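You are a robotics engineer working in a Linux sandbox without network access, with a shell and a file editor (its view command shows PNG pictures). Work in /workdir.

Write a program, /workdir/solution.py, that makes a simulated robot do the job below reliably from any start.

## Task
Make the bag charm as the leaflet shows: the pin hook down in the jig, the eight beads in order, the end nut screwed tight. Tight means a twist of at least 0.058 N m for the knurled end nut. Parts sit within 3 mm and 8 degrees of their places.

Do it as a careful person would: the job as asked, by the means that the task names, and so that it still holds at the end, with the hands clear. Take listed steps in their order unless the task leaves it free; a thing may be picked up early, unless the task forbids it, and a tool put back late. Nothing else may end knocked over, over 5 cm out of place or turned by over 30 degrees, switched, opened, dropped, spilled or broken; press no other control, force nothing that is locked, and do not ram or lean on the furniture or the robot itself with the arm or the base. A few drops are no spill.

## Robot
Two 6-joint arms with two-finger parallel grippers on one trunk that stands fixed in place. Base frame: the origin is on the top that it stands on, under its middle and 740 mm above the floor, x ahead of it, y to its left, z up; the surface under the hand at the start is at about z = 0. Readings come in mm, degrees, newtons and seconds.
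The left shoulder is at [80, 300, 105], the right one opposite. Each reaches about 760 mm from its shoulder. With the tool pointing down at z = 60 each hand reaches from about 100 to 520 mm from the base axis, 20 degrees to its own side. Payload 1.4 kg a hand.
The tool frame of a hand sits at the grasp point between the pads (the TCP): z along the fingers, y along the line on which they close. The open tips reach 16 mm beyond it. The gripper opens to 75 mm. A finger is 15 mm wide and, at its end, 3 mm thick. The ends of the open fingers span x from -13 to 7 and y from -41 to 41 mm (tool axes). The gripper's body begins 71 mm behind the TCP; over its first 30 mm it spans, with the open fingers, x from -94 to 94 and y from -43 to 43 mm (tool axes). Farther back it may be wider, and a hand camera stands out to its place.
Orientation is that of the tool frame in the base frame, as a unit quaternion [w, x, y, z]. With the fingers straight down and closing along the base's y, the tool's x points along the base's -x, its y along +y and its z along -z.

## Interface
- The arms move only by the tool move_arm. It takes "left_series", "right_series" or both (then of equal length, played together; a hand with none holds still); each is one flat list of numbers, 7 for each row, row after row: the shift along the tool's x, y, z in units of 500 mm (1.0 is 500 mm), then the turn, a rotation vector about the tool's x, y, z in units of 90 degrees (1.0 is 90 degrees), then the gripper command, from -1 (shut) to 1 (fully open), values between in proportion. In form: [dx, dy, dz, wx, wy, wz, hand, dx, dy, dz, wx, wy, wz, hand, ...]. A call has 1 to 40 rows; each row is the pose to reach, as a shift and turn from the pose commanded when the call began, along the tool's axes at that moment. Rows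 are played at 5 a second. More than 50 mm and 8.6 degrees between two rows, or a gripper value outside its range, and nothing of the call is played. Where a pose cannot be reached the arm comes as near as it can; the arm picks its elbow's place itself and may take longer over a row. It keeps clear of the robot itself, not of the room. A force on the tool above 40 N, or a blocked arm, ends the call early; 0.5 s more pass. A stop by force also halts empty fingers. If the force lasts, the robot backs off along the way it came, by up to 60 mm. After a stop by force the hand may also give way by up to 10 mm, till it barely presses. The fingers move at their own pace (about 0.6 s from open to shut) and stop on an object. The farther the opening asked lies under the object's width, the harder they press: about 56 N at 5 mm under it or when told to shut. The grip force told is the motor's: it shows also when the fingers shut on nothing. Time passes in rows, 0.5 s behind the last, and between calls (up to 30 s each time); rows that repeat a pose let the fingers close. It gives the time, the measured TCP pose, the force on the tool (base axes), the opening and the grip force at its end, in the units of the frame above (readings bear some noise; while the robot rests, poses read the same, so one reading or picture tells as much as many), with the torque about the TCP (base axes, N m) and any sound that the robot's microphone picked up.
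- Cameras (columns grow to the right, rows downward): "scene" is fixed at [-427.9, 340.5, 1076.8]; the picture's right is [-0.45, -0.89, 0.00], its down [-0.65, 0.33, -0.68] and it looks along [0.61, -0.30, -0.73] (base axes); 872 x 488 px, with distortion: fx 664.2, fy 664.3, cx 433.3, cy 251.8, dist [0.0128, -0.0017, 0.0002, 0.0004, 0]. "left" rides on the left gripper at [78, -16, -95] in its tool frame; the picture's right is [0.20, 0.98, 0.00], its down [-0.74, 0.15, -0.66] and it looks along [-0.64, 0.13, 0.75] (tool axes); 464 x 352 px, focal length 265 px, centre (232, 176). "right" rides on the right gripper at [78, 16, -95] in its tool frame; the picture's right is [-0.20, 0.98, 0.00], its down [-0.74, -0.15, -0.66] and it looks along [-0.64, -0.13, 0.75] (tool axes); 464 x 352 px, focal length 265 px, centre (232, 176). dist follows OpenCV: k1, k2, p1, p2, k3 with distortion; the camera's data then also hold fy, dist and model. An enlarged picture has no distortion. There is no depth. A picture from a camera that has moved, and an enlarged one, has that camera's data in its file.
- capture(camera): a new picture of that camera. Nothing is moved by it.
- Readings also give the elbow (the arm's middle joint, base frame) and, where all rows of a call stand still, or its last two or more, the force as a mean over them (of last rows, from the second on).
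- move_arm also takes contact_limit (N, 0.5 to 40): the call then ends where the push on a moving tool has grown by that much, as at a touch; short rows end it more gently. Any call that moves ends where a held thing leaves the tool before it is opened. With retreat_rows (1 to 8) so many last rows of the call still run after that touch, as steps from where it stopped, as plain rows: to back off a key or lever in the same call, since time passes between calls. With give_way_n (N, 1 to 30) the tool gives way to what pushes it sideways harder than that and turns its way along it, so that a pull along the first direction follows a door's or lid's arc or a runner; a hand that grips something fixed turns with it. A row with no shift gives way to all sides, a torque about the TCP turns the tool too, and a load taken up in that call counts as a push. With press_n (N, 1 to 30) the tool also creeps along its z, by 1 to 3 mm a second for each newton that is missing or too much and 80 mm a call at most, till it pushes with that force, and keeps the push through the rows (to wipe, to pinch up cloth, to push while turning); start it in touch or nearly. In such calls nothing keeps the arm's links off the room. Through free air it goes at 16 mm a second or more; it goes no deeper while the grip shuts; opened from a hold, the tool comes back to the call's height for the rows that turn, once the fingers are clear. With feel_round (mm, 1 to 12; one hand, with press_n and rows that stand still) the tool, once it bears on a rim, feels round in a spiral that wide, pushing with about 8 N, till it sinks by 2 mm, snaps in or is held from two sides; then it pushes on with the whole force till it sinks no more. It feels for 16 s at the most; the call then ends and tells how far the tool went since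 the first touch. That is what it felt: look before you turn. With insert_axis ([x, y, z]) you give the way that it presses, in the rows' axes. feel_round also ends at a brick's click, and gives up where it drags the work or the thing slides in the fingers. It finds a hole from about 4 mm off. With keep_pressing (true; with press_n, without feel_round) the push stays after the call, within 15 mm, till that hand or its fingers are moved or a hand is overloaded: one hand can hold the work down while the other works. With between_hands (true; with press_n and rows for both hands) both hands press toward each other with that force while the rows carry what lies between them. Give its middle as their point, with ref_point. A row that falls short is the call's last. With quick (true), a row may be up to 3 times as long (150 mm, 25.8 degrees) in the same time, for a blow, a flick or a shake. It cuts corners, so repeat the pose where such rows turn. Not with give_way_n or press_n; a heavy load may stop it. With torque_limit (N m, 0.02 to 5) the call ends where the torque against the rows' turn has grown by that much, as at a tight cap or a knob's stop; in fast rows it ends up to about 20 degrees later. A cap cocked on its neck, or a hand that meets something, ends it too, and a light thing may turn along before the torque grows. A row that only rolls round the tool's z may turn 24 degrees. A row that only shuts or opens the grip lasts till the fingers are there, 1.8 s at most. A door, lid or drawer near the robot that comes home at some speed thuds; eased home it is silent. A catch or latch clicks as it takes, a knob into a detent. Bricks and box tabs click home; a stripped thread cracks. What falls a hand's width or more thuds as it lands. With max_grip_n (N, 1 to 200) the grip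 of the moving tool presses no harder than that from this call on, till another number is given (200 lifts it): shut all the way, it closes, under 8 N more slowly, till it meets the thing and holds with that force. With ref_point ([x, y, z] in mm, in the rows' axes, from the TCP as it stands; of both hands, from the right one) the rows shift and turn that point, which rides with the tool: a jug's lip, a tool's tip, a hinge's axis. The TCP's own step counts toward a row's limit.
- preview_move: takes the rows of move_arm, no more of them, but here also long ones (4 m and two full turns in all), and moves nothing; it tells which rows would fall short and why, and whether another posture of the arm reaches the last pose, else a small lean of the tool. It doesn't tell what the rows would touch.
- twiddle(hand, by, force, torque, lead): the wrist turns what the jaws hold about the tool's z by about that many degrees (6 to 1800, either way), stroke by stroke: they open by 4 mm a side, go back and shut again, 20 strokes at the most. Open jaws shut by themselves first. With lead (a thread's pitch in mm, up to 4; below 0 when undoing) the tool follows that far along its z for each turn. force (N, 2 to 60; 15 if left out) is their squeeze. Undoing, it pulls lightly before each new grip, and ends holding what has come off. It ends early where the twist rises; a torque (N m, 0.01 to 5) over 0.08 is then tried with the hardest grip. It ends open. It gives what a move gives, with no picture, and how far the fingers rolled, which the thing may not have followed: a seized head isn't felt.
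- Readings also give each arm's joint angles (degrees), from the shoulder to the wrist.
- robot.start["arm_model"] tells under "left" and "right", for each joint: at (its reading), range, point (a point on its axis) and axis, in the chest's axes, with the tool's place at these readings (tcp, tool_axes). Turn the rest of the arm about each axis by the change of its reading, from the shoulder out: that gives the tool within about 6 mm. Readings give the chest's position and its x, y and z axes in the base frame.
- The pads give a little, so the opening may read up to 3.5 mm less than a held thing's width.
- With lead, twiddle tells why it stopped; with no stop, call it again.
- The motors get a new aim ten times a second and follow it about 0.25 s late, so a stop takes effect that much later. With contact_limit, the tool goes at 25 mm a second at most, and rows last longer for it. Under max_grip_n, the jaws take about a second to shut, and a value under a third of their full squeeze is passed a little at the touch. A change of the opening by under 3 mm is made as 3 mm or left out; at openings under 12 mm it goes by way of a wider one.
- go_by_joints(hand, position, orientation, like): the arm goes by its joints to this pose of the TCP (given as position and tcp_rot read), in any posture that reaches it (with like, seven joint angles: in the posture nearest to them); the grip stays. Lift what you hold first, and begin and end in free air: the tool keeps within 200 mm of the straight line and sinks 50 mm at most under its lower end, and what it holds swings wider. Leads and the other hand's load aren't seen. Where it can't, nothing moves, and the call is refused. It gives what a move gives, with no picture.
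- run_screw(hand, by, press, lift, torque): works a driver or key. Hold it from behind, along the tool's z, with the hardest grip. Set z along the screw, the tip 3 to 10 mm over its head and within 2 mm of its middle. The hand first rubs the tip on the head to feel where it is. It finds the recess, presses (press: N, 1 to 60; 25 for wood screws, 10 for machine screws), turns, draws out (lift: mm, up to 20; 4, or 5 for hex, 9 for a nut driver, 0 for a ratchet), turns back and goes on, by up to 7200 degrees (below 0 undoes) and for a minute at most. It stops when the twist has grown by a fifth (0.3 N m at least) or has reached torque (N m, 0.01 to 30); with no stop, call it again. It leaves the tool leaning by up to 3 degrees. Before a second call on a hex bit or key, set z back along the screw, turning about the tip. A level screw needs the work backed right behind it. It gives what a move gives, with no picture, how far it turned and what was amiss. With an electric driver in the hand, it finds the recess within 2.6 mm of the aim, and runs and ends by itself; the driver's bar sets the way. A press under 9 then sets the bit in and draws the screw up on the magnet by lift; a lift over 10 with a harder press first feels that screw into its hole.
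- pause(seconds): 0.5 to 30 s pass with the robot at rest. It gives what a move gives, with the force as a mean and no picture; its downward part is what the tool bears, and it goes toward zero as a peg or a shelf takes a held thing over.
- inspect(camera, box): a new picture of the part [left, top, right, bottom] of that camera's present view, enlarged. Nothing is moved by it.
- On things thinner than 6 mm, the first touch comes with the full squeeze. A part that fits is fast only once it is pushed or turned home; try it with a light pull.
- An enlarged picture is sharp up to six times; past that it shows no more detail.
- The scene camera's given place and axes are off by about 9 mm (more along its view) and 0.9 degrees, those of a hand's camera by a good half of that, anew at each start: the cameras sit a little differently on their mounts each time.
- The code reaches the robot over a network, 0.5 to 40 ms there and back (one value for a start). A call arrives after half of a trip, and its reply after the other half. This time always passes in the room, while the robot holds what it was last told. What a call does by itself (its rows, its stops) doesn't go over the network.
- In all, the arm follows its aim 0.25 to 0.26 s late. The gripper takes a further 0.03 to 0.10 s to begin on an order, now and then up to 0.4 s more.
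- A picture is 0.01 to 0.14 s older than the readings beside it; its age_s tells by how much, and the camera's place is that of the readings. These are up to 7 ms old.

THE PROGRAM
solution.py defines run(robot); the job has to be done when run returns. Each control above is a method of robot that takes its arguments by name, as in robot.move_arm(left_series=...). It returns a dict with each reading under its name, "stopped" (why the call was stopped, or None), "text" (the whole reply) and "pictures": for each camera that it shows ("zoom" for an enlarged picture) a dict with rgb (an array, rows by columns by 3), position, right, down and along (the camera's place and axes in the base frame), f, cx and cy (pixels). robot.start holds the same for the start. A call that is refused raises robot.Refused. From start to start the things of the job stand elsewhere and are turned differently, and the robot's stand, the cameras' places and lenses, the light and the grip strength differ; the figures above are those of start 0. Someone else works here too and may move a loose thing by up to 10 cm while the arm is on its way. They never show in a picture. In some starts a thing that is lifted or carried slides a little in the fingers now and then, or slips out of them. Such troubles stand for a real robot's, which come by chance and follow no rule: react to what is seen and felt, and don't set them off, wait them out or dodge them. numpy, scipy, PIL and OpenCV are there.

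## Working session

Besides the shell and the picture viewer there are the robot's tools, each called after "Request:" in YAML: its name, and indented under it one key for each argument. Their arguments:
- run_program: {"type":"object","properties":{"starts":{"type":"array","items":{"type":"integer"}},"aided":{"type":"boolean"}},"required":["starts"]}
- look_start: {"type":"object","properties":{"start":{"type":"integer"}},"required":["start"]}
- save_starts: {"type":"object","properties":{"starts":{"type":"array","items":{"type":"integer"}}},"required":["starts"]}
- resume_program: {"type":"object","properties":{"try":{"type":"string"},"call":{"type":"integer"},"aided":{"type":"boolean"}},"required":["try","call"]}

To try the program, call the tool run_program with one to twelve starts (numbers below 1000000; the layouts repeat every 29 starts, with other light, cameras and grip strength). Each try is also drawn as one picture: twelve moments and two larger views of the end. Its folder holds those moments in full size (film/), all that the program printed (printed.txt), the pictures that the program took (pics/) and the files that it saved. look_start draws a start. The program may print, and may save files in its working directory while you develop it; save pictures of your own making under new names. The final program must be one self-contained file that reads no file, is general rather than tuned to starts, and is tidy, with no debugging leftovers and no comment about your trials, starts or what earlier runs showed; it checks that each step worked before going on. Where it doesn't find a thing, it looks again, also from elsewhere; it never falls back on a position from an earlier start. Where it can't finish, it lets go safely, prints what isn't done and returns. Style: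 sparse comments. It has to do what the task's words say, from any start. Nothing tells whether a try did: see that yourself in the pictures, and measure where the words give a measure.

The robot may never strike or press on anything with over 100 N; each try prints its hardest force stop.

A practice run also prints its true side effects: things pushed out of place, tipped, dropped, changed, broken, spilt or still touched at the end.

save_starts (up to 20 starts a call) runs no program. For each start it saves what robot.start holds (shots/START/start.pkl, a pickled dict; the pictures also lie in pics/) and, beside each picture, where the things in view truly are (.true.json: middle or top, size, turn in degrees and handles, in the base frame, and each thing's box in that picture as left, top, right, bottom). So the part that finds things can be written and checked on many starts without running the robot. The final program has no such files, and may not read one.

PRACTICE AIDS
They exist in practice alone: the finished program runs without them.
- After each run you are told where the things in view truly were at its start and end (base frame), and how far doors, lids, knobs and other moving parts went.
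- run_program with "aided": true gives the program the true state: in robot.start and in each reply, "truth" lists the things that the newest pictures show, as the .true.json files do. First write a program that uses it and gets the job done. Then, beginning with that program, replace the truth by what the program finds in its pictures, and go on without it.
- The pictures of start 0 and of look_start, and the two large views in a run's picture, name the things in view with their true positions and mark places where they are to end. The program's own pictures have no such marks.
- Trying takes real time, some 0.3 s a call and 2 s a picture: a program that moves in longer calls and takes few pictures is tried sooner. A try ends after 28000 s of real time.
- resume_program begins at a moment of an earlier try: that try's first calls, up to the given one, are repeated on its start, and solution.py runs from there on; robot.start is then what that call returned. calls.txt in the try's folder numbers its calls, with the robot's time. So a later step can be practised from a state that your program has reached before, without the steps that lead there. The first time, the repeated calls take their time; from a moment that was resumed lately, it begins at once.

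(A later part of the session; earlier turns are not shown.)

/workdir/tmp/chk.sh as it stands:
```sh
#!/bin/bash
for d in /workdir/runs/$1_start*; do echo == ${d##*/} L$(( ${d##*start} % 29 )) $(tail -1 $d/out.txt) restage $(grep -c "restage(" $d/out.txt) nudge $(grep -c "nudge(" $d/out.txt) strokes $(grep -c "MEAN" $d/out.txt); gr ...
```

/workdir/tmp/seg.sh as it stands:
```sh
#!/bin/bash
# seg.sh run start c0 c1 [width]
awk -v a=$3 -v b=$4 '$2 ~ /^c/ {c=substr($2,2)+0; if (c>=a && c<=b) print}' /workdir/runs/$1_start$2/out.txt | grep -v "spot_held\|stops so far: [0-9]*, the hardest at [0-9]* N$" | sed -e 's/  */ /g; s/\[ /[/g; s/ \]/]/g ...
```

View /workdir/tmp/o.png

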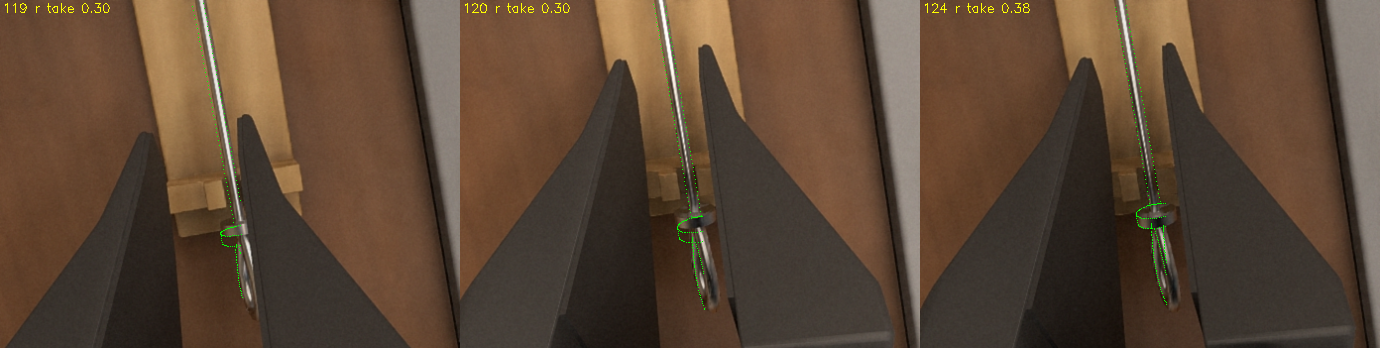

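Request:
run_program:
  starts: [408,412,413,422,423,425]
  aided: true

```text
start 408: the program ran to its end; ended at 1218 s after 956 calls; force stops 0; side effects: none; picture: runs/054_start408/film.png
truly, at the start (base frame, mm): charm pin middle [418.0, -160.0, 22.0], turned -2.0 degrees; gold disc bead middle [339.0, 86.0, 5.0], turned -83.0 degrees; teal barrel bead middle [404.0, 125.0, 10.0], turned -174.0 degrees; white round bead middle [373.0, -11.0, 9.0], turned 27.0 degrees; large orange bead middle [184.0, 34.0, 12.0], turned -137.0 degrees; white round bead middle [412.0, 175.0, 9.0], turned -166.0 degrees; purple cube bead middle [285.0, 170.0, 19.0], turned -48.0 degrees; teal barrel bead middle [334.0, -10.0, 10.0], turned 90.0 degrees; gold disc bead middle [160.0, -131.0, 5.0], turned 73.0 degrees; knurled end nut middle [324.0, -73.0, 18.0], turned 171.0 degrees; pin rest middle [418.0, -163.0, 13.0], turned -92.0 degrees; bead board middle [256.0, 237.0, 8.0], turned -75.0 degrees; pink round bead middle [335.0, -140.0, 19.0], turned -90.0 degrees; black barrel bead middle [227.0, 229.0, 20.0], turned -75.0 degrees; bead board middle [305.0, -140.0, 8.0], turned -90.0 degrees; leaflet middle [595.0, 30.0, 133.0], turned -84.0 degrees
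truly, at the end (base frame, mm): gold disc bead middle [280.0, 50.0, 41.0], turned -149.0 degrees; teal barrel bead middle [280.0, 51.0, 152.0], turned 150.0 degrees; white round bead middle [280.0, 50.0, 75.0], turned 18.0 degrees; large orange bead middle [280.0, 50.0, 95.0], turned -159.0 degrees; white round bead middle [280.0, 50.0, 116.0], turned 163.0 degrees; purple cube bead middle [280.0, 50.0, 133.0], turned 0.0 degrees; teal barrel bead middle [280.0, 51.0, 56.0], turned 57.0 degrees; gold disc bead middle [280.0, 50.0, 166.0], turned 132.0 degrees; knurled end nut middle [280.0, 50.0, 178.0], turned 149.0 degrees; black barrel bead middle [227.0, 229.0, 20.0], turned -75.0 degrees; bead board middle [256.0, 237.0, 8.0], turned -75.0 degrees; bead board middle [305.0, -140.0, 8.0], turned -90.0 degrees; pink round bead middle [335.0, -140.0, 19.0], turned -90.0 degrees; pin rest middle [418.0, -163.0, 13.0], turned -92.0 degrees
The charm is made.

start 412: the program ran to its end; ended at 1167 s after 966 calls; force stops 0; side effects: none; picture: runs/054_start412/film.png
truly, at the start (base frame, mm): charm pin middle [446.0, -253.0, 22.0], turned 15.0 degrees; gold disc bead middle [313.0, 67.0, 15.0], turned 126.0 degrees; large orange bead middle [381.0, -105.0, 12.0], turned -173.0 degrees; white round bead middle [210.0, -81.0, 9.0], turned -160.0 degrees; purple cube bead middle [426.0, 175.0, 9.0], turned -78.0 degrees; teal barrel bead middle [209.0, 3.0, 10.0], turned -151.0 degrees; gold disc bead middle [433.0, -90.0, 5.0], turned 113.0 degrees; knurled end nut middle [327.0, -24.0, 8.0], turned -45.0 degrees; pink round bead middle [335.0, -240.0, 19.0], turned -90.0 degrees; pin rest middle [447.0, -256.0, 13.0], turned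 -75.0 degrees; bead board middle [305.0, -240.0, 8.0], turned -90.0 degrees; green cube bead middle [335.0, 173.0, 19.0], turned -84.0 degrees; bead board middle [311.0, 115.0, 8.0], turned -84.0 degrees; leaflet middle [564.0, 73.0, 133.0], turned -91.0 degrees; sealed bead jar middle [730.0, 340.0, 40.0], turned -81.0 degrees; sealed bead jar middle [750.0, 430.0, 40.0], turned -90.0 degrees
truly, at the end (base frame, mm): charm pin middle [280.0, -50.0, 93.0], turned 89.0 degrees; gold disc bead middle [279.0, -50.0, 166.0], turned -153.0 degrees; teal barrel bead middle [280.0, -50.0, 56.0], turned 15.0 degrees; white round bead middle [279.0, -50.0, 116.0], turned 68.0 degrees; large orange bead middle [280.0, -50.0, 95.0], turned -116.0 degrees; white round bead middle [279.0, -50.0, 75.0], turned 139.0 degrees; purple cube bead middle [279.0, -50.0, 133.0], turned -90.0 degrees; teal barrel bead middle [279.0, -50.0, 152.0], turned -72.0 degrees; gold disc bead middle [280.0, -50.0, 41.0], turned 138.0 degrees; green cube bead middle [335.0, 173.0, 19.0], turned -84.0 degrees; pin rest middle [447.0, -256.0, 13.0], turned -75.0 degrees; black barrel bead middle [281.0, 112.0, 20.0], turned -84.0 degrees; bead board middle [311.0, 115.0, 8.0], turned -84.0 degrees
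The charm is made.

start 413: the program ran to its end; ended at 1189 s after 920 calls; force stops 0; side effects: none; picture: runs/054_start413/film.png
truly, at the start (base frame, mm): charm pin middle [424.0, -208.0, 22.0], turned 14.0 degrees; gold disc bead middle [386.0, -93.0, 5.0], turned 2.0 degrees; teal barrel bead middle [408.0, -320.0, 10.0], turned 93.0 degrees; white round bead middle [142.0, 119.0, 9.0], turned 160.0 degrees; large orange bead middle [187.0, -178.0, 12.0], turned 38.0 degrees; white round bead middle [412.0, -38.0, 9.0], turned 105.0 degrees; purple cube bead middle [395.0, 163.0, 9.0], turned 175.0 degrees; teal barrel bead middle [215.0, 269.0, 10.0], turned -100.0 degrees; gold disc bead middle [276.0, -374.0, 5.0], turned -179.0 degrees; knurled end nut middle [344.0, -177.0, 18.0], turned -97.0 degrees; pink round bead middle [335.0, -240.0, 19.0], turned -90.0 degrees; pin rest middle [425.0, -211.0, 13.0], turned -76.0 degrees; bead board middle [305.0, -240.0, 8.0], turned -90.0 degrees; bead board middle [305.0, 140.0, 8.0], turned -90.0 degrees; black barrel bead middle [275.0, 140.0, 20.0], turned -90.0 degrees; leaflet middle [605.0, -129.0, 133.0], turned -98.0 degrees
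truly, at the end (base frame, mm): charm pin middle [280.0, -50.0, 93.0], turned 88.0 degrees; gold disc bead middle [280.0, -50.0, 42.0], turned -58.0 degrees; teal barrel bead middle [281.0, -50.0, 56.0], turned 63.0 degrees; white round bead middle [280.0, -50.0, 116.0], turned 57.0 degrees; large orange bead middle [280.0, -50.0, 95.0], turned 79.0 degrees; white round bead middle [280.0, -51.0, 75.0], turned -174.0 degrees; purple cube bead middle [280.0, -51.0, 133.0], turned 178.0 degrees; teal barrel bead middle [280.0, -51.0, 152.0], turned 167.0 degrees; gold disc bead middle [280.0, -50.0, 166.0], turned -51.0 degrees; knurled end nut middle [280.0, -50.0, 178.0], turned -133.0 degrees; bead board middle [305.0, -240.0, 8.0], turned -90.0 degrees; pink round bead middle [335.0, -240.0, 19.0], turned -90.0 degrees; green cube bead middle [335.0, 195.0, 19.0], turned -90.0 degrees; black barrel bead middle [275.0, 140.0, 20.0], turned -90.0 degrees; bead board middle [305.0, 140.0, 8.0], turned -90.0 degrees; pin rest middle [424.0, -211.0, 13.0], turned -76.0 degrees
The charm is made.

start 422: the program ran to its end; ended at 1304 s after 979 calls; force stops 0; side effects: none; picture: runs/054_start422/film.png
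truly, at the start (base frame, mm): charm pin middle [353.0, -171.0, 22.0], turned 22.0 degrees; gold disc bead middle [316.0, 6.0, 5.0], turned -152.0 degrees; teal barrel bead middle [295.0, 52.0, 10.0], turned 27.0 degrees; white round bead middle [375.0, -1.0, 9.0], turned -92.0 degrees; large orange bead middle [271.0, -66.0, 12.0], turned -59.0 degrees; white round bead middle [219.0, 16.0, 9.0], turned 115.0 degrees; purple cube bead middle [140.0, 37.0, 9.0], turned 77.0 degrees; teal barrel bead middle [74.0, 135.0, 10.0], turned 105.0 degrees; gold disc bead middle [274.0, -428.0, 5.0], turned 108.0 degrees; knurled end nut middle [342.0, -360.0, 8.0], turned -10.0 degrees; pin rest middle [355.0, -174.0, 13.0], turned -68.0 degrees; pink round bead middle [235.0, -240.0, 19.0], turned -90.0 degrees; leaflet middle [549.0, -135.0, 133.0], turned -99.0 degrees; bead board middle [205.0, -240.0, 8.0], turned -90.0 degrees; sealed bead jar middle [630.0, 340.0, 40.0], turned -81.0 degrees; bead board middle [205.0, 140.0, 8.0], turned -90.0 degrees
truly, at the end (base frame, mm): charm pin middle [180.0, -50.0, 93.0], turned 88.0 degrees; gold disc bead middle [180.0, -50.0, 42.0], turned -133.0 degrees; teal barrel bead middle [180.0, -50.0, 56.0], turned 35.0 degrees; white round bead middle [180.0, -50.0, 75.0], turned -80.0 degrees; large orange bead middle [180.0, -50.0, 95.0], turned -34.0 degrees; white round bead middle [181.0, -50.0, 116.0], turned 32.0 degrees; purple cube bead middle [180.0, -50.0, 133.0], turned 176.0 degrees; teal barrel bead middle [180.0, -50.0, 152.0], turned 53.0 degrees; gold disc bead middle [180.0, -50.0, 166.0], turned -149.0 degrees; knurled end nut middle [180.0, -50.0, 178.0], turned 69.0 degrees; pink round bead middle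 [235.0, -240.0, 19.0], turned -90.0 degrees; bead board middle [205.0, -240.0, 8.0], turned -90.0 degrees; green cube bead middle [235.0, 195.0, 19.0], turned -90.0 degrees; black barrel bead middle [175.0, 140.0, 20.0], turned -90.0 degrees; bead board middle [205.0, 140.0, 8.0], turned -90.0 degrees; pin rest middle [354.0, -174.0, 13.0], turned -68.0 degrees
The charm is made.

start 423: the program ran to its end; ended at 959 s after 755 calls; force stops 0; side effects: none; picture: runs/054_start423/film.png
truly, at the start (base frame, mm): charm pin middle [429.0, -135.0, 22.0], turned 23.0 degrees; gold disc bead middle [425.0, 180.0, 5.0], turned -7.0 degrees; teal barrel bead middle [331.0, 2.0, 10.0], turned 9.0 degrees; white round bead middle [208.0, 8.0, 9.0], turned -42.0 degrees; large orange bead middle [287.0, -37.0, 12.0], turned 20.0 degrees; white round bead middle [387.0, 113.0, 9.0], turned -30.0 degrees; purple cube bead middle [485.0, 67.0, 9.0], turned 8.0 degrees; teal barrel bead middle [506.0, 109.0, 10.0], turned 102.0 degrees; gold disc bead middle [476.0, -8.0, 5.0], turned -85.0 degrees; knurled end nut middle [381.0, 23.0, 8.0], turned -99.0 degrees; green cube bead middle [335.0, 295.0, 19.0], turned -90.0 degrees; bead board middle [305.0, 240.0, 8.0], turned -90.0 degrees; black barrel bead middle [275.0, 240.0, 20.0], turned -90.0 degrees; pink round bead middle [335.0, -140.0, 19.0], turned -90.0 degrees; pin rest middle [431.0, -138.0, 13.0], turned -67.0 degrees; bead board middle [305.0, -140.0, 8.0], turned -90.0 degrees
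truly, at the end (base frame, mm): gold disc bead middle [280.0, 50.0, 166.0], turned -35.0 degrees; teal barrel bead middle [280.0, 51.0, 152.0], turned -48.0 degrees; white round bead middle [280.0, 50.0, 116.0], turned -24.0 degrees; large orange bead middle [281.0, 50.0, 95.0], turned 110.0 degrees; white round bead middle [280.0, 50.0, 75.0], turned -53.0 degrees; purple cube bead middle [280.0, 50.0, 133.0], turned 88.0 degrees; teal barrel bead middle [280.0, 50.0, 56.0], turned 67.0 degrees; gold disc bead middle [280.0, 50.0, 41.0], turned -99.0 degrees; knurled end nut middle [280.0, 50.0, 178.0], turned -175.0 degrees; green cube bead middle [335.0, 295.0, 19.0], turned -90.0 degrees; black barrel bead middle [275.0, 240.0, 20.0], turned -90.0 degrees; bead board middle [305.0, 240.0, 8.0], turned -90.0 degrees; bead board middle [305.0, -140.0, 8.0], turned -90.0 degrees; pink round bead middle [335.0, -140.0, 19.0], turned -90.0 degrees
The charm is made.

start 425: the program ran to its end; ended at 1021 s after 855 calls; force stops 0; side effects: none; picture: runs/054_start425/film.png
truly, at the start (base frame, mm): charm pin middle [458.0, -8.0, 22.0], turned -26.0 degrees; gold disc bead middle [417.0, 142.0, 5.0], turned -83.0 degrees; teal barrel bead middle [345.0, 132.0, 10.0], turned 42.0 degrees; white round bead middle [272.0, 424.0, 9.0], turned -66.0 degrees; large orange bead middle [172.0, 82.0, 12.0], turned 92.0 degrees; white round bead middle [224.0, 68.0, 9.0], turned -126.0 degrees; purple cube bead middle [218.0, 212.0, 9.0], turned 168.0 degrees; teal barrel bead middle [350.0, 72.0, 10.0], turned 52.0 degrees; gold disc bead middle [93.0, -177.0, 5.0], turned 106.0 degrees; knurled end nut middle [191.0, -4.0, 8.0], turned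 94.0 degrees; green cube bead middle [353.0, 319.0, 19.0], turned -117.0 degrees; bead board middle [301.0, 284.0, 8.0], turned -117.0 degrees; black barrel bead middle [275.0, 298.0, 20.0], turned -117.0 degrees; pink round bead middle [335.0, -90.0, 19.0], turned -90.0 degrees; bead board middle [305.0, -90.0, 8.0], turned -90.0 degrees; leaflet middle [650.0, 139.0, 133.0], turned -94.0 degrees
truly, at the end (base frame, mm): charm pin middle [280.0, 100.0, 93.0], turned -88.0 degrees; gold disc bead middle [280.0, 100.0, 41.0], turned -175.0 degrees; teal barrel bead middle [280.0, 100.0, 56.0], turned 107.0 degrees; white round bead middle [281.0, 100.0, 116.0], turned 151.0 degrees; large orange bead middle [280.0, 100.0, 95.0], turned 144.0 degrees; white round bead middle [280.0, 100.0, 75.0], turned -164.0 degrees; purple cube bead middle [279.0, 100.0, 133.0], turned 178.0 degrees; teal barrel bead middle [280.0, 100.0, 152.0], turned -26.0 degrees; gold disc bead middle [280.0, 100.0, 166.0], turned -171.0 degrees; knurled end nut middle [280.0, 100.0, 178.0], turned 162.0 degrees; black barrel bead middle [275.0, 298.0, 20.0], turned -117.0 degrees; bead board middle [301.0, 284.0, 8.0], turned -117.0 degrees; green cube bead middle [353.0, 319.0, 19.0], turned -117.0 degrees; bead board middle [305.0, -90.0, 8.0], turned -90.0 degrees
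The charm is made.
```

```bash
cd /workdir && tmp/chk.sh 054
```

```text
== 054_start408 L2 1839 c956 END rss 456.416 cpu 157.428363319 restage 0 nudge 2 strokes 29
 316 c238 MISHAP thread the teal part is not where it was
1839 c956 TRUTH charm [280  50  93] y92 t0 | purple [280  50 133] y0 t0 | knurled [280  50 178] y149 t0
0.09 0.10 0.07 0.09 0.10 0.06 0.09 0.06 0.03 0.10 0.05 0.05 0.05 0.03 0.02 0.04 0.04 0.04 0.04 0.11 0.18 0.13 0.14 0.10 0.12 0.16 0.13 0.11 0.13 
== 054_start412 L6 1548 c966 END rss 440.168 cpu 144.157681197 restage 0 nudge 2 strokes 23
 768 c637 MISHAP thread the gold bead does not go on the pin
1548 c966 TRUTH charm [280 -50  93] y89 t0 | purple [279 -50 133] y-90 t0
0.05 0.08 0.06 0.00 0.09 0.05 0.06 0.12 0.08 0.09 0.05 0.04 0.09 0.03 0.02 0.03 0.04 0.06 0.03 0.11 0.17 0.16 0.21 
== 054_start413 L7 1646 c920 END rss 487.04 cpu 148.418750726 restage 0 nudge 5 strokes 29
1646 c920 TRUTH charm [280 -50  93] y88 t0 | purple [280 -51 133] y178 t0 | knurled [280 -50 178] y-133 t0
0.05 0.04 0.06 -0.03 0.06 0.04 0.08 0.02 0.03 0.05 0.09 0.03 0.08 0.03 0.02 0.03 0.04 0.04 0.03 0.16 0.15 0.14 0.13 0.10 0.12 0.11 0.15 0.13 0.16 
== 054_start422 L16 1703 c979 END rss 461.404 cpu 152.360427805 restage 2 nudge 1 strokes 29
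 586 c450 MISHAP thread the purple part is not where it was
 635 c484    TEXT move_arm left hand out of reach, approached as far as the arm can: row 3 (row 3: the arm would meet the robot's body; short by 6.0 mm and 0.0 degrees)
 635 c484 MISHAP thread the arm did not get to a pose
1703 c979 TRUTH charm [180 -50  93] y88 t0 | purple [180 -50 133] y176 t0 | knurled [180 -50 178] y69 t0
0.04 0.09 0.05 0.01 0.06 0.04 0.04 0.08 0.10 0.02 0.07 0.06 0.09 0.04 0.05 0.06 0.03 0.03 0.06 0.15 0.11 0.11 0.11 0.08 0.09 0.10 0.09 0.10 0.09 
== 054_start423 L17 1319 c755 END rss 500.364 cpu 113.348058587 restage 0 nudge 1 strokes 22
1319 c755 TRUTH charm [280  50  93] y92 t0 | purple [280  50 133] y88 t0 | knurled [280  50 178] y-175 t0
0.03 0.06 0.02 0.06 0.04 0.06 0.05 0.05 0.08 0.06 0.03 0.05 0.06 0.01 0.05 0.01 0.02 0.07 0.09 0.21 0.16 0.15 
== 054_start425 L19 1382 c855 END rss 468.028 cpu 139.815261765 restage 0 nudge 2 strokes 23
1382 c855 TRUTH charm [280 100  93] y-88 t0 | purple [279 100 133] y178 t0 | knurled [280 100 178] y162 t0
0.03 0.09 0.03 0.04 0.08 0.09 0.03 0.08 0.07 0.07 0.08 0.02 0.04 0.03 0.05 0.03 0.03 0.07 0.06 0.12 0.19 0.17 0.15 
```

```bash
cd /workdir; for s in 422 413 423; do echo == $s; grep -E "TWIST|MEAN|nut_gap|shut" runs/054_start$s/out.txt | tail -68 | awk '/nut_gap/{printf "\ngap %s ",$NF} /shut/{printf "open %s ",$NF} /MEAN/{printf "mean %s ",$4} /TWIST/{printf "%s %s %s %s %s %s", $4,$5,$6,$7,$8,$9}'; echo; done; grep -n "finger_force" runs/054_start422/out.txt | head -2
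```

```text
== 422
open 14.4 mean 0.09 0.09 -> 0.01 c88 p178 k94
gap 1.18 open 13.9 mean 0.04 0.09 -> 0.00 c88 p178 k-10
gap 1.14 open 14.2 mean 0.05 0.07 -> 0.02 c89 p178 k-114
gap 0.83 open 14.2 mean 0.06 0.10 -> 0.01 c88 p178 k142
gap 0.76 open 13.9 mean 0.03 0.07 -> 0.02 c88 p177 k37
gap 0.66 open 14.2 mean 0.03 0.08 -> 0.02 c88 p177 k-67
gap 0.31 open 14.4 mean 0.06 0.06 -> 0.01 c88 p177 k-172
gap 0.27 open 13.9 mean 0.15 0.22 -> 0.03 c88 p176 k89
gap 0.18 open 13.9 mean 0.11 0.13 -> 0.02 c88 p177 k73
gap 0.21 open 14.2 mean 0.11 0.15 -> 0.01 c88 p176 k72
gap 0.17 open 14.2 mean 0.11 0.13 -> 0.07 c88 p176 k71
gap 0.21 open 14.2 mean 0.08 0.09 -> 0.06 c88 p176 k71
gap 0.12 open 14.2 mean 0.09 0.09 -> 0.03 c88 p176 k71
gap 0.14 open 14.4 mean 0.10 0.11 -> 0.05 c88 p176 k70
gap 0.16 open 14.4 mean 0.09 0.11 -> 0.05 c88 p176 k69
gap 0.03 open 14.4 mean 0.10 0.10 -> 0.05 c88 p176 k69
gap 0.30 open 14.4 mean 0.09 0.11 -> 0.05 c88 p176 k69
gap 0.13 
== 413
open 14.3 mean 0.08 0.08 -> 0.06 c88 p180 k-84
gap 1.16 open 14.3 mean 0.03 0.06 -> 0.01 c88 p180 k171
gap 0.91 open 13.9 mean 0.02 0.03 -> 0.04 c88 p180 k66
gap 0.84 open 14.3 mean 0.03 0.05 -> 0.03 c88 p179 k-39
gap 0.69 open 14.3 mean 0.04 0.04 -> 0.00 c88 p179 k-144
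gap 0.52 open 13.9 mean 0.04 0.06 -> -0.03 c88 p179 k111
gap 0.31 open 14.1 mean 0.03 0.10 -> 0.03 c88 p179 k6
gap 0.17 open 14.3 mean 0.16 0.19 -> 0.03 c88 p179 k-95
gap 0.14 open 13.9 mean 0.15 0.15 -> -0.02 c89 p179 k-122
gap 0.15 open 14.3 mean 0.14 0.15 -> 0.07 c88 p179 k-126
gap 0.10 open 14.3 mean 0.13 0.17 -> 0.03 c88 p178 k-128
gap 0.09 open 14.3 mean 0.10 0.10 -> 0.06 c88 p178 k-129
gap 0.05 open 14.3 mean 0.12 0.14 -> 0.05 c89 p179 k-129
gap 0.10 open 14.3 mean 0.11 0.16 -> 0.02 c89 p179 k-130
gap 0.09 open 14.3 mean 0.15 0.17 -> 0.02 c89 p178 k-131
gap 0.17 open 14.3 mean 0.13 0.11 -> 0.05 c88 p178 k-132
gap 0.17 open 14.3 mean 0.16 0.19 -> 0.02 c88 p178 k-133
gap 0.13 
== 423
mean 0.06 0.06 -> -0.01 c88 p89 k-104
gap 2.56 open 13.9 mean 0.05 0.05 -> 0.01 c88 p89 k145
gap 2.37 open 14.2 mean 0.05 0.05 -> 0.00 c88 p89 k36
gap 2.15 open 14.2 mean 0.08 0.08 -> -0.01 c88 p88 k-75
gap 2.06 open 14.2 mean 0.06 0.06 -> 0.00 c88 p88 k176
gap 1.68 open 14.2 mean 0.03 0.03 -> 0.00 c88 p88 k66
gap 1.50 open 14.2 mean 0.05 0.05 -> 0.03 c88 p88 k-43
gap 1.40 open 14.2 mean 0.06 0.06 -> 0.02 c88 p88 k-153
gap 1.21 open 13.9 mean 0.01 -0.01 -> 0.06 c88 p88 k97
gap 0.94 open 14.2 mean 0.05 0.08 -> -0.01 c88 p88 k-13
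gap 0.73 open 13.9 mean 0.01 0.02 -> 0.02 c88 p88 k-122
gap 0.55 open 14.2 mean 0.02 0.04 -> 0.04 c88 p87 k127
gap 0.23 open 14.2 mean 0.07 0.10 -> 0.02 c88 p87 k18
gap 0.17 open 14.2 mean 0.09 0.10 -> 0.02 c88 p86 k-91
gap 0.08 open 14.2 mean 0.21 0.27 -> 0.05 c88 p85 k-159
gap 0.08 open 13.9 mean 0.16 0.19 -> 0.03 c88 p85 k-171
gap 0.11 open 14.2 mean 0.15 0.21 -> 0.01 c88 p85 k-175
gap 0.06 open 17.0 
```

```bash
cd /workdir && tmp/seg.sh 054 412 560 690 200 | grep -E "go |lower|beside|plan|MISHAP|measure|TRUTH|stance" | sed -E 's/grasp\((left|right) //; s/ 30 \(,.*arr\)\)\)//' | cut -c1-170 | head -64
```

```text
 699 c561 go right [279.6 -53. 209.4] err [0.2 -0.1 -0.5] F [1.6, 1.8, 0.5] open 16.6
 705 c564 measure(hp[2.4 0.4 14.] axis[-0.58 0. -0.82] open34) [283.3 -48. 184.05] -> ([284.38 -46.65 195.99],arr)
 707 c567 go right [278.8 -54.4 209.5] err [-1.4 -0.4 -0.9] F [0.8, 1.1, 2.0] open 16.6
 708 c569 measure(hp[1. 0.6 15.1] axis[-0.57 0. -0.82] open34) [283.3 -48. 184.05] -> ([282.61 -49.24 195.65],arr)
 710 c572 go right [278. -53.7 209.4] err [-0.1 -0.6 0.6] F [1.1, 1.8, 1.6] open 16.6
 711 c574 measure(hp[1. -0.5 15.] axis[-0.57 0. -0.82] open34) [283.3 -48. 184.05] -> ([282.1 -47.89 196.91],arr)
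 713 c577 go right [279.1 -54.3 202.6] err [0.1 1.6 -0.3] F [-1.4, -1.3, -2.7] open 16.6
 716 c580 measure(hp[1.3 0.8 15.1] axis[-0.57 0. -0.82] open34) [283.3 -48. 184.05] -> ([283.95 -47.56 189.37],arr)
 719 c581 go right [278.5 -53.3 191.5] err [-0.3 -0.4 0.4] F [2.0, -0.2, 1.5] open 16.6
 720 c582 go right [278.5 -53.3 180.5] err [0.9 -1. 0.2] F [1.2, 1.3, 1.8] open 16.6
 720 c582 lower(hp[1.6 -0.3 14.7] axis[-0.58 -0. -0.82] open34) ([283.3 -48. 178.55],[283.3 -48. 167.55]) arr) -> True
 721 c583 beside_pin(hp[1.6 -0.3 14.7] axis[-0.58 -0. -0.82] open34)) -> True
 724 c586 go right [278.5 -53.3 209.5] err [0.2 -0.2 -0.6] F [1.3, 1.5, 1.5] open 16.6
 725 c588 measure(hp[1.6 -0.3 14.7] axis[-0.58 -0. -0.82] open34) [283.3 -48. 184.05] -> ([282.37 -47.46 195.89],arr)
 726 c590 go right [279.6 -54.1 209.4] err [0. -0.3 0.1] F [0.9, 0.6, 1.9] open 16.6
 727 c592 measure(hp[1.8 1. 14.6] axis[-0.59 0. -0.81] open34) [283.3 -48. 184.05] -> ([283.67 -48.41 196.66],arr)
 729 c594 go right [279.2 -54.1 202.4] err [-0.1 -0.2 0.1] F [0.0, -0.8, -2.3] open 16.6
 730 c596 measure(hp[1.7 0.7 14.7] axis[-0.59 0. -0.81] open34) [283.3 -48. 184.05] -> ([283.48 -48.72 189.4],arr)
 733 c597 go right [278.9 -53.4 191.7] err [-0.3 -0.5 0.9] F [-0.2, -0.3, 0.6] open 16.6
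 734 c598 go right [278.9 -53.4 180.7] err [-0.3 -0. -0.5] F [1.8, 1.0, 0.9] open 16.6
 734 c598 lower(hp[2.1 0.1 14.7] axis[-0.59 0. -0.81] open34) ([283.3 -48. 178.55],[283.3 -48. 167.55]) arr) -> True
 735 c599 beside_pin(hp[2.1 0.1 14.7] axis[-0.59 0. -0.81] open34)) -> True
 738 c602 go right [278.9 -53.4 209.7] err [-0.2 0.6 -0.1] F [-0.5, -1.7, -0.4] open 16.6
 739 c604 measure(hp[2.1 0.1 14.7] axis[-0.59 0. -0.81] open34) [283.3 -48. 184.05] -> ([283.51 -47.9 196.82],arr)
 741 c606 go right [278.5 -52.9 202.2] err [-0.2 0.1 0.] F [2.4, 0.3, -0.8] open 16.6
 742 c608 measure(hp[1.9 -0.6 14.3] axis[-0.59 0. -0.81] open34) [283.3 -48. 184.05] -> ([283.36 -47.96 189.39],arr)
 743 c609 go right [278.3 -52.6 191.6] err [0.5 -0.1 0.2] F [-0.5, -0.5, 0.8] open 16.6
 745 c610 go right [278.3 -52.6 180.6] err [-0. -0. 0.8] F [-0.3, -0.5, 1.4] open 16.6
 745 c610 lower(hp[1.9 -0.8 14.6] axis[-0.57 -0. -0.82] open34) ([283.3 -48. 178.55],[283.3 -48. 167.55]) arr) -> True
 745 c611 beside_pin(hp[1.9 -0.8 14.6] axis[-0.57 -0. -0.82] open34)) -> True
 749 c614 go right [278.3 -52.6 209.6] err [0.3 -0.2 0.6] F [-1.4, -1.4, -1.8] open 16.6
 750 c616 measure(hp[1.9 -0.8 14.6] axis[-0.57 -0. -0.82] open34) [283.3 -48. 184.05] -> ([282.54 -47.14 197.05],arr)
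 753 c619 go right [279.1 -54. 209.5] err [1.3 -0.9 0.7] F [-1.3, -1.3, -2.6] open 16.6
 754 c621 measure(hp[1.7 0.7 14.7] axis[-0.59 -0. -0.81] open34) [283.3 -48. 184.05] -> ([285.09 -49.22 197.66],arr)
 755 c622 go right [278.8 -53.6 209.2] err [0.2 0.1 0.4] F [0.3, -0.9, 0.5] open 16.6
 755 c624 measure(hp[1.6 0.1 14.4] axis[-0.58 0. -0.81] open34) [283.3 -48. 184.05] -> ([284.14 -48.22 196.72],arr)
 758 c627 go right [278.1 -53.1 202.4] err [-0.8 -0.2 0.1] F [0.7, 1.0, 2.3] open 16.6
 759 c629 measure(hp[1.7 -0.7 14.7] axis[-0.59 0. -0.81] open34) [283.3 -48. 184.05] -> ([281.96 -48.24 189.51],arr)
 761 c631 go right [278.7 -53.2 202.6] err [-0.3 0. -0.5] F [-1.2, -3.1, -3.5] open 16.6
 762 c633 measure(hp[2.1 -0.3 14.6] axis[-0.59 0.01 -0.81] open34) [283.3 -48. 184.05] -> ([282.98 -47.52 189.43],arr)
 763 c634 go right [278.7 -53.4 191.3] err [0.5 -0. 0.6] F [0.2, -0.9, 0.8] open 16.6
 765 c635 go right [278.7 -53.4 180.3] err [0.3 0. 1.3] F [-0.2, -0.6, 0.7] open 16.6
 765 c635 lower(hp[1.6 -0.1 14.5] axis[-0.58 -0. -0.82] open34) ([283.3 -48. 178.55],[283.3 -48. 167.55]) arr) -> True
 766 c636 beside_pin(hp[1.6 -0.1 14.5] axis[-0.58 -0. -0.82] open34)) -> True
 768 c637 MISHAP thread the gold bead does not go on the pin
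 775 c641 go right [160.8 -24.8 18.8] err [0.8 -0. 0.1] F [0.2, 1.4, -0.6] open 16.6
 786 c650 stance(1.80) -> ([283.73 -47.95 32.94],arr)
 787 c652 plan(purple@[283.3 -48. 133.] z[0. 0. 1.]) -> hp[-1.5 0. 9.] axis[-0.5 0. -0.87] open33)
 796 c658 go left [282.4 -42.3 140.1] err [0. -0.6 -0.3] F [-1.6, 1.6, -1.5] open 34.9
 797 c662 go left [281.1 -43.3 140.9] err [-0.6 0.5 0.1] F [1.0, -1.3, 2.4] open 34.9
 809 c665 go left [281.8 -43.2 140.9] err [-0.2 -0.4 0.6] F [-2.7, 1.4, 0.1] open 16.6
 817 c673 TRUTH charm [280 -50 93] y90 t0 | purple [280 -51 133] y-86 t0
 822 c675 plan(gold@[163. -17.8 4.5] z[0. -0. 1.]) -> hp[1.4 0. 14.8] axis[-0.57 0. -0.82] open34)
 831 c682 go left [173.7 -7. 29.7] err [-0.3 -0.8 -0.5] F [-1.9, 0.5, -0.8] open 32.6
 833 c686 go left [169.1 -12.1 18.6] err [0.6 0.6 -1.1] F [2.0, -1.7, -0.2] open 32.6
```

```bash
cd /workdir && tmp/seg.sh 054 412 582 583 200 | tail -4; python tmp/show.py w340 054_412 beside_pin
```

```text
 720 c582 go right [278.5 -53.3 180.5] err [0.9 -1. 0.2] F [1.2, 1.3, 1.8] open 16.6
 720 c582 lower(grasp(right hp[1.6 -0.3 14.7] axis[-0.58 -0. -0.82] open34) ([283.3 -48. 178.55],[283.3 -48. 167.55]) arr) -> True
 721 c583 beside_pin(grasp(right hp[1.6 -0.3 14.7] axis[-0.58 -0. -0.82] open34)) -> TrueTraceback (most recent call last):
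  File "/workdir/tmp/show.py", line 17, in <module>
    elif '_' in a: L=pickle.load(open(glob.glob('/workdir/runs/'+a.replace('_','_start'))[0]+'/log.pkl','rb'))['log']
                                      ~~~~~~~~~~~~~~~~~~~~~~~~~~~~~~~~~~~~~~~~~~~~~~~~~~~^^^
IndexError: list index out of range
```

View /workdir/tmp/o.png

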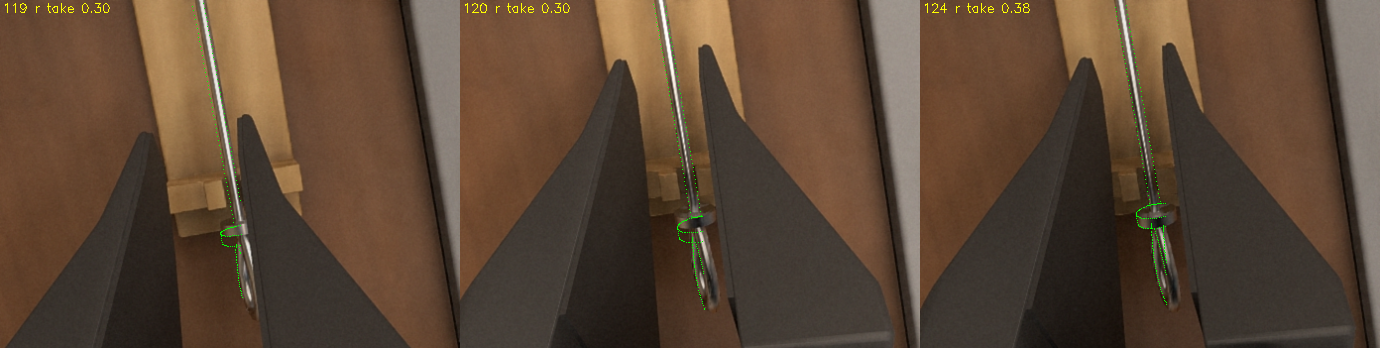

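```bash
cd /workdir; wc -l src/*.py; grep -n "^def \|^class " src/job.py
```

```text
   193 src/arm.py
   125 src/calib.py
   105 src/dev.py
    37 src/devlib.py
    48 src/exp1.py
    29 src/exp10.py
    39 src/exp11.py
    32 src/exp12.py
    26 src/exp13.py
    14 src/exp14.py
    22 src/exp15.py
    13 src/exp16.py
    13 src/exp17.py
    19 src/exp18.py
    15 src/exp19.py
    23 src/exp2.py
    37 src/exp3.py
    24 src/exp4.py
    26 src/exp5.py
    24 src/exp6.py
    16 src/exp7.py
    25 src/exp8.py
    38 src/exp9.py
   283 src/find.py
    54 src/full.py
   704 src/job.py
   157 src/kin.py
    91 src/kin0.py
   296 src/plan.py
   336 src/scene.py
   328 src/shapes.py
   127 src/survey.py
   269 src/vision.py
    98 src/world.py
  3686 total
9:def refit(bench, part, views):
25:def pull_off(bench, grasp, board, p, R):
53:def take(bench, grasp, board=None):
81:def check_held(grasp):
86:def release(bench, grasp, pose):
95:def carry(bench, grasp, goal):
109:def put_down(bench, grasp, goal):
116:def watches(bench, arm, target):
122:def anchored_view(bench, camera, middle, radius, shape, pose):
136:def spot_held(view, grasp, shape, guesses, swung=True):
149:def asideness(way, rays):
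153:def measure(bench, grasp, middle, radius, anchor):
192:def beside_pin(bench, grasp):
206:def squared(kind, held, R):
213:def align(bench, grasp, goal, place, R, *what):
228:def lower(grasp, places, R, step=3.0):
237:def sweep(grasp, centre, yaw):
247:def charm_anchor(bench, height, depth):
257:def anchor_under(bench, kind, place):
265:def confirm(bench, part, least=0.25):
284:def gauged_view(bench, arm, middle, radius):
297:def charm_views(bench, middle, radius):
312:def stance(bench, allowed=1.8):
329:def nudge(bench, grasp, anchor, pose, wanted):
343:def square_up(bench, cube):
365:def straighten(bench):
386:def nut_gap(bench, arm, expected):
407:def locate(bench, kind):
420:def restage(bench, part):
435:def fetch(bench, kind, goal):
450:def seat_of(bench, kind):
457:def leave(bench, grasp, pose):
465:def stand_pin(bench):
478:def over_tip(bench, grasp, goal, R):
486:def lift_off(bench, grasp):
494:def thread(bench, kind):
515:def start_nut(bench):
543:def sound_out(bench, grasp, yaws):
562:def grip_nut(grasp, place, yaw):
573:def has_stalled(gaps, stride, turns):
580:def screw(bench):
605:def let_go(bench):
627:def recover(bench):
654:def take_stock(bench):
661:def steps_left(bench):
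670:def work(bench):
694:def finish(bench):
```

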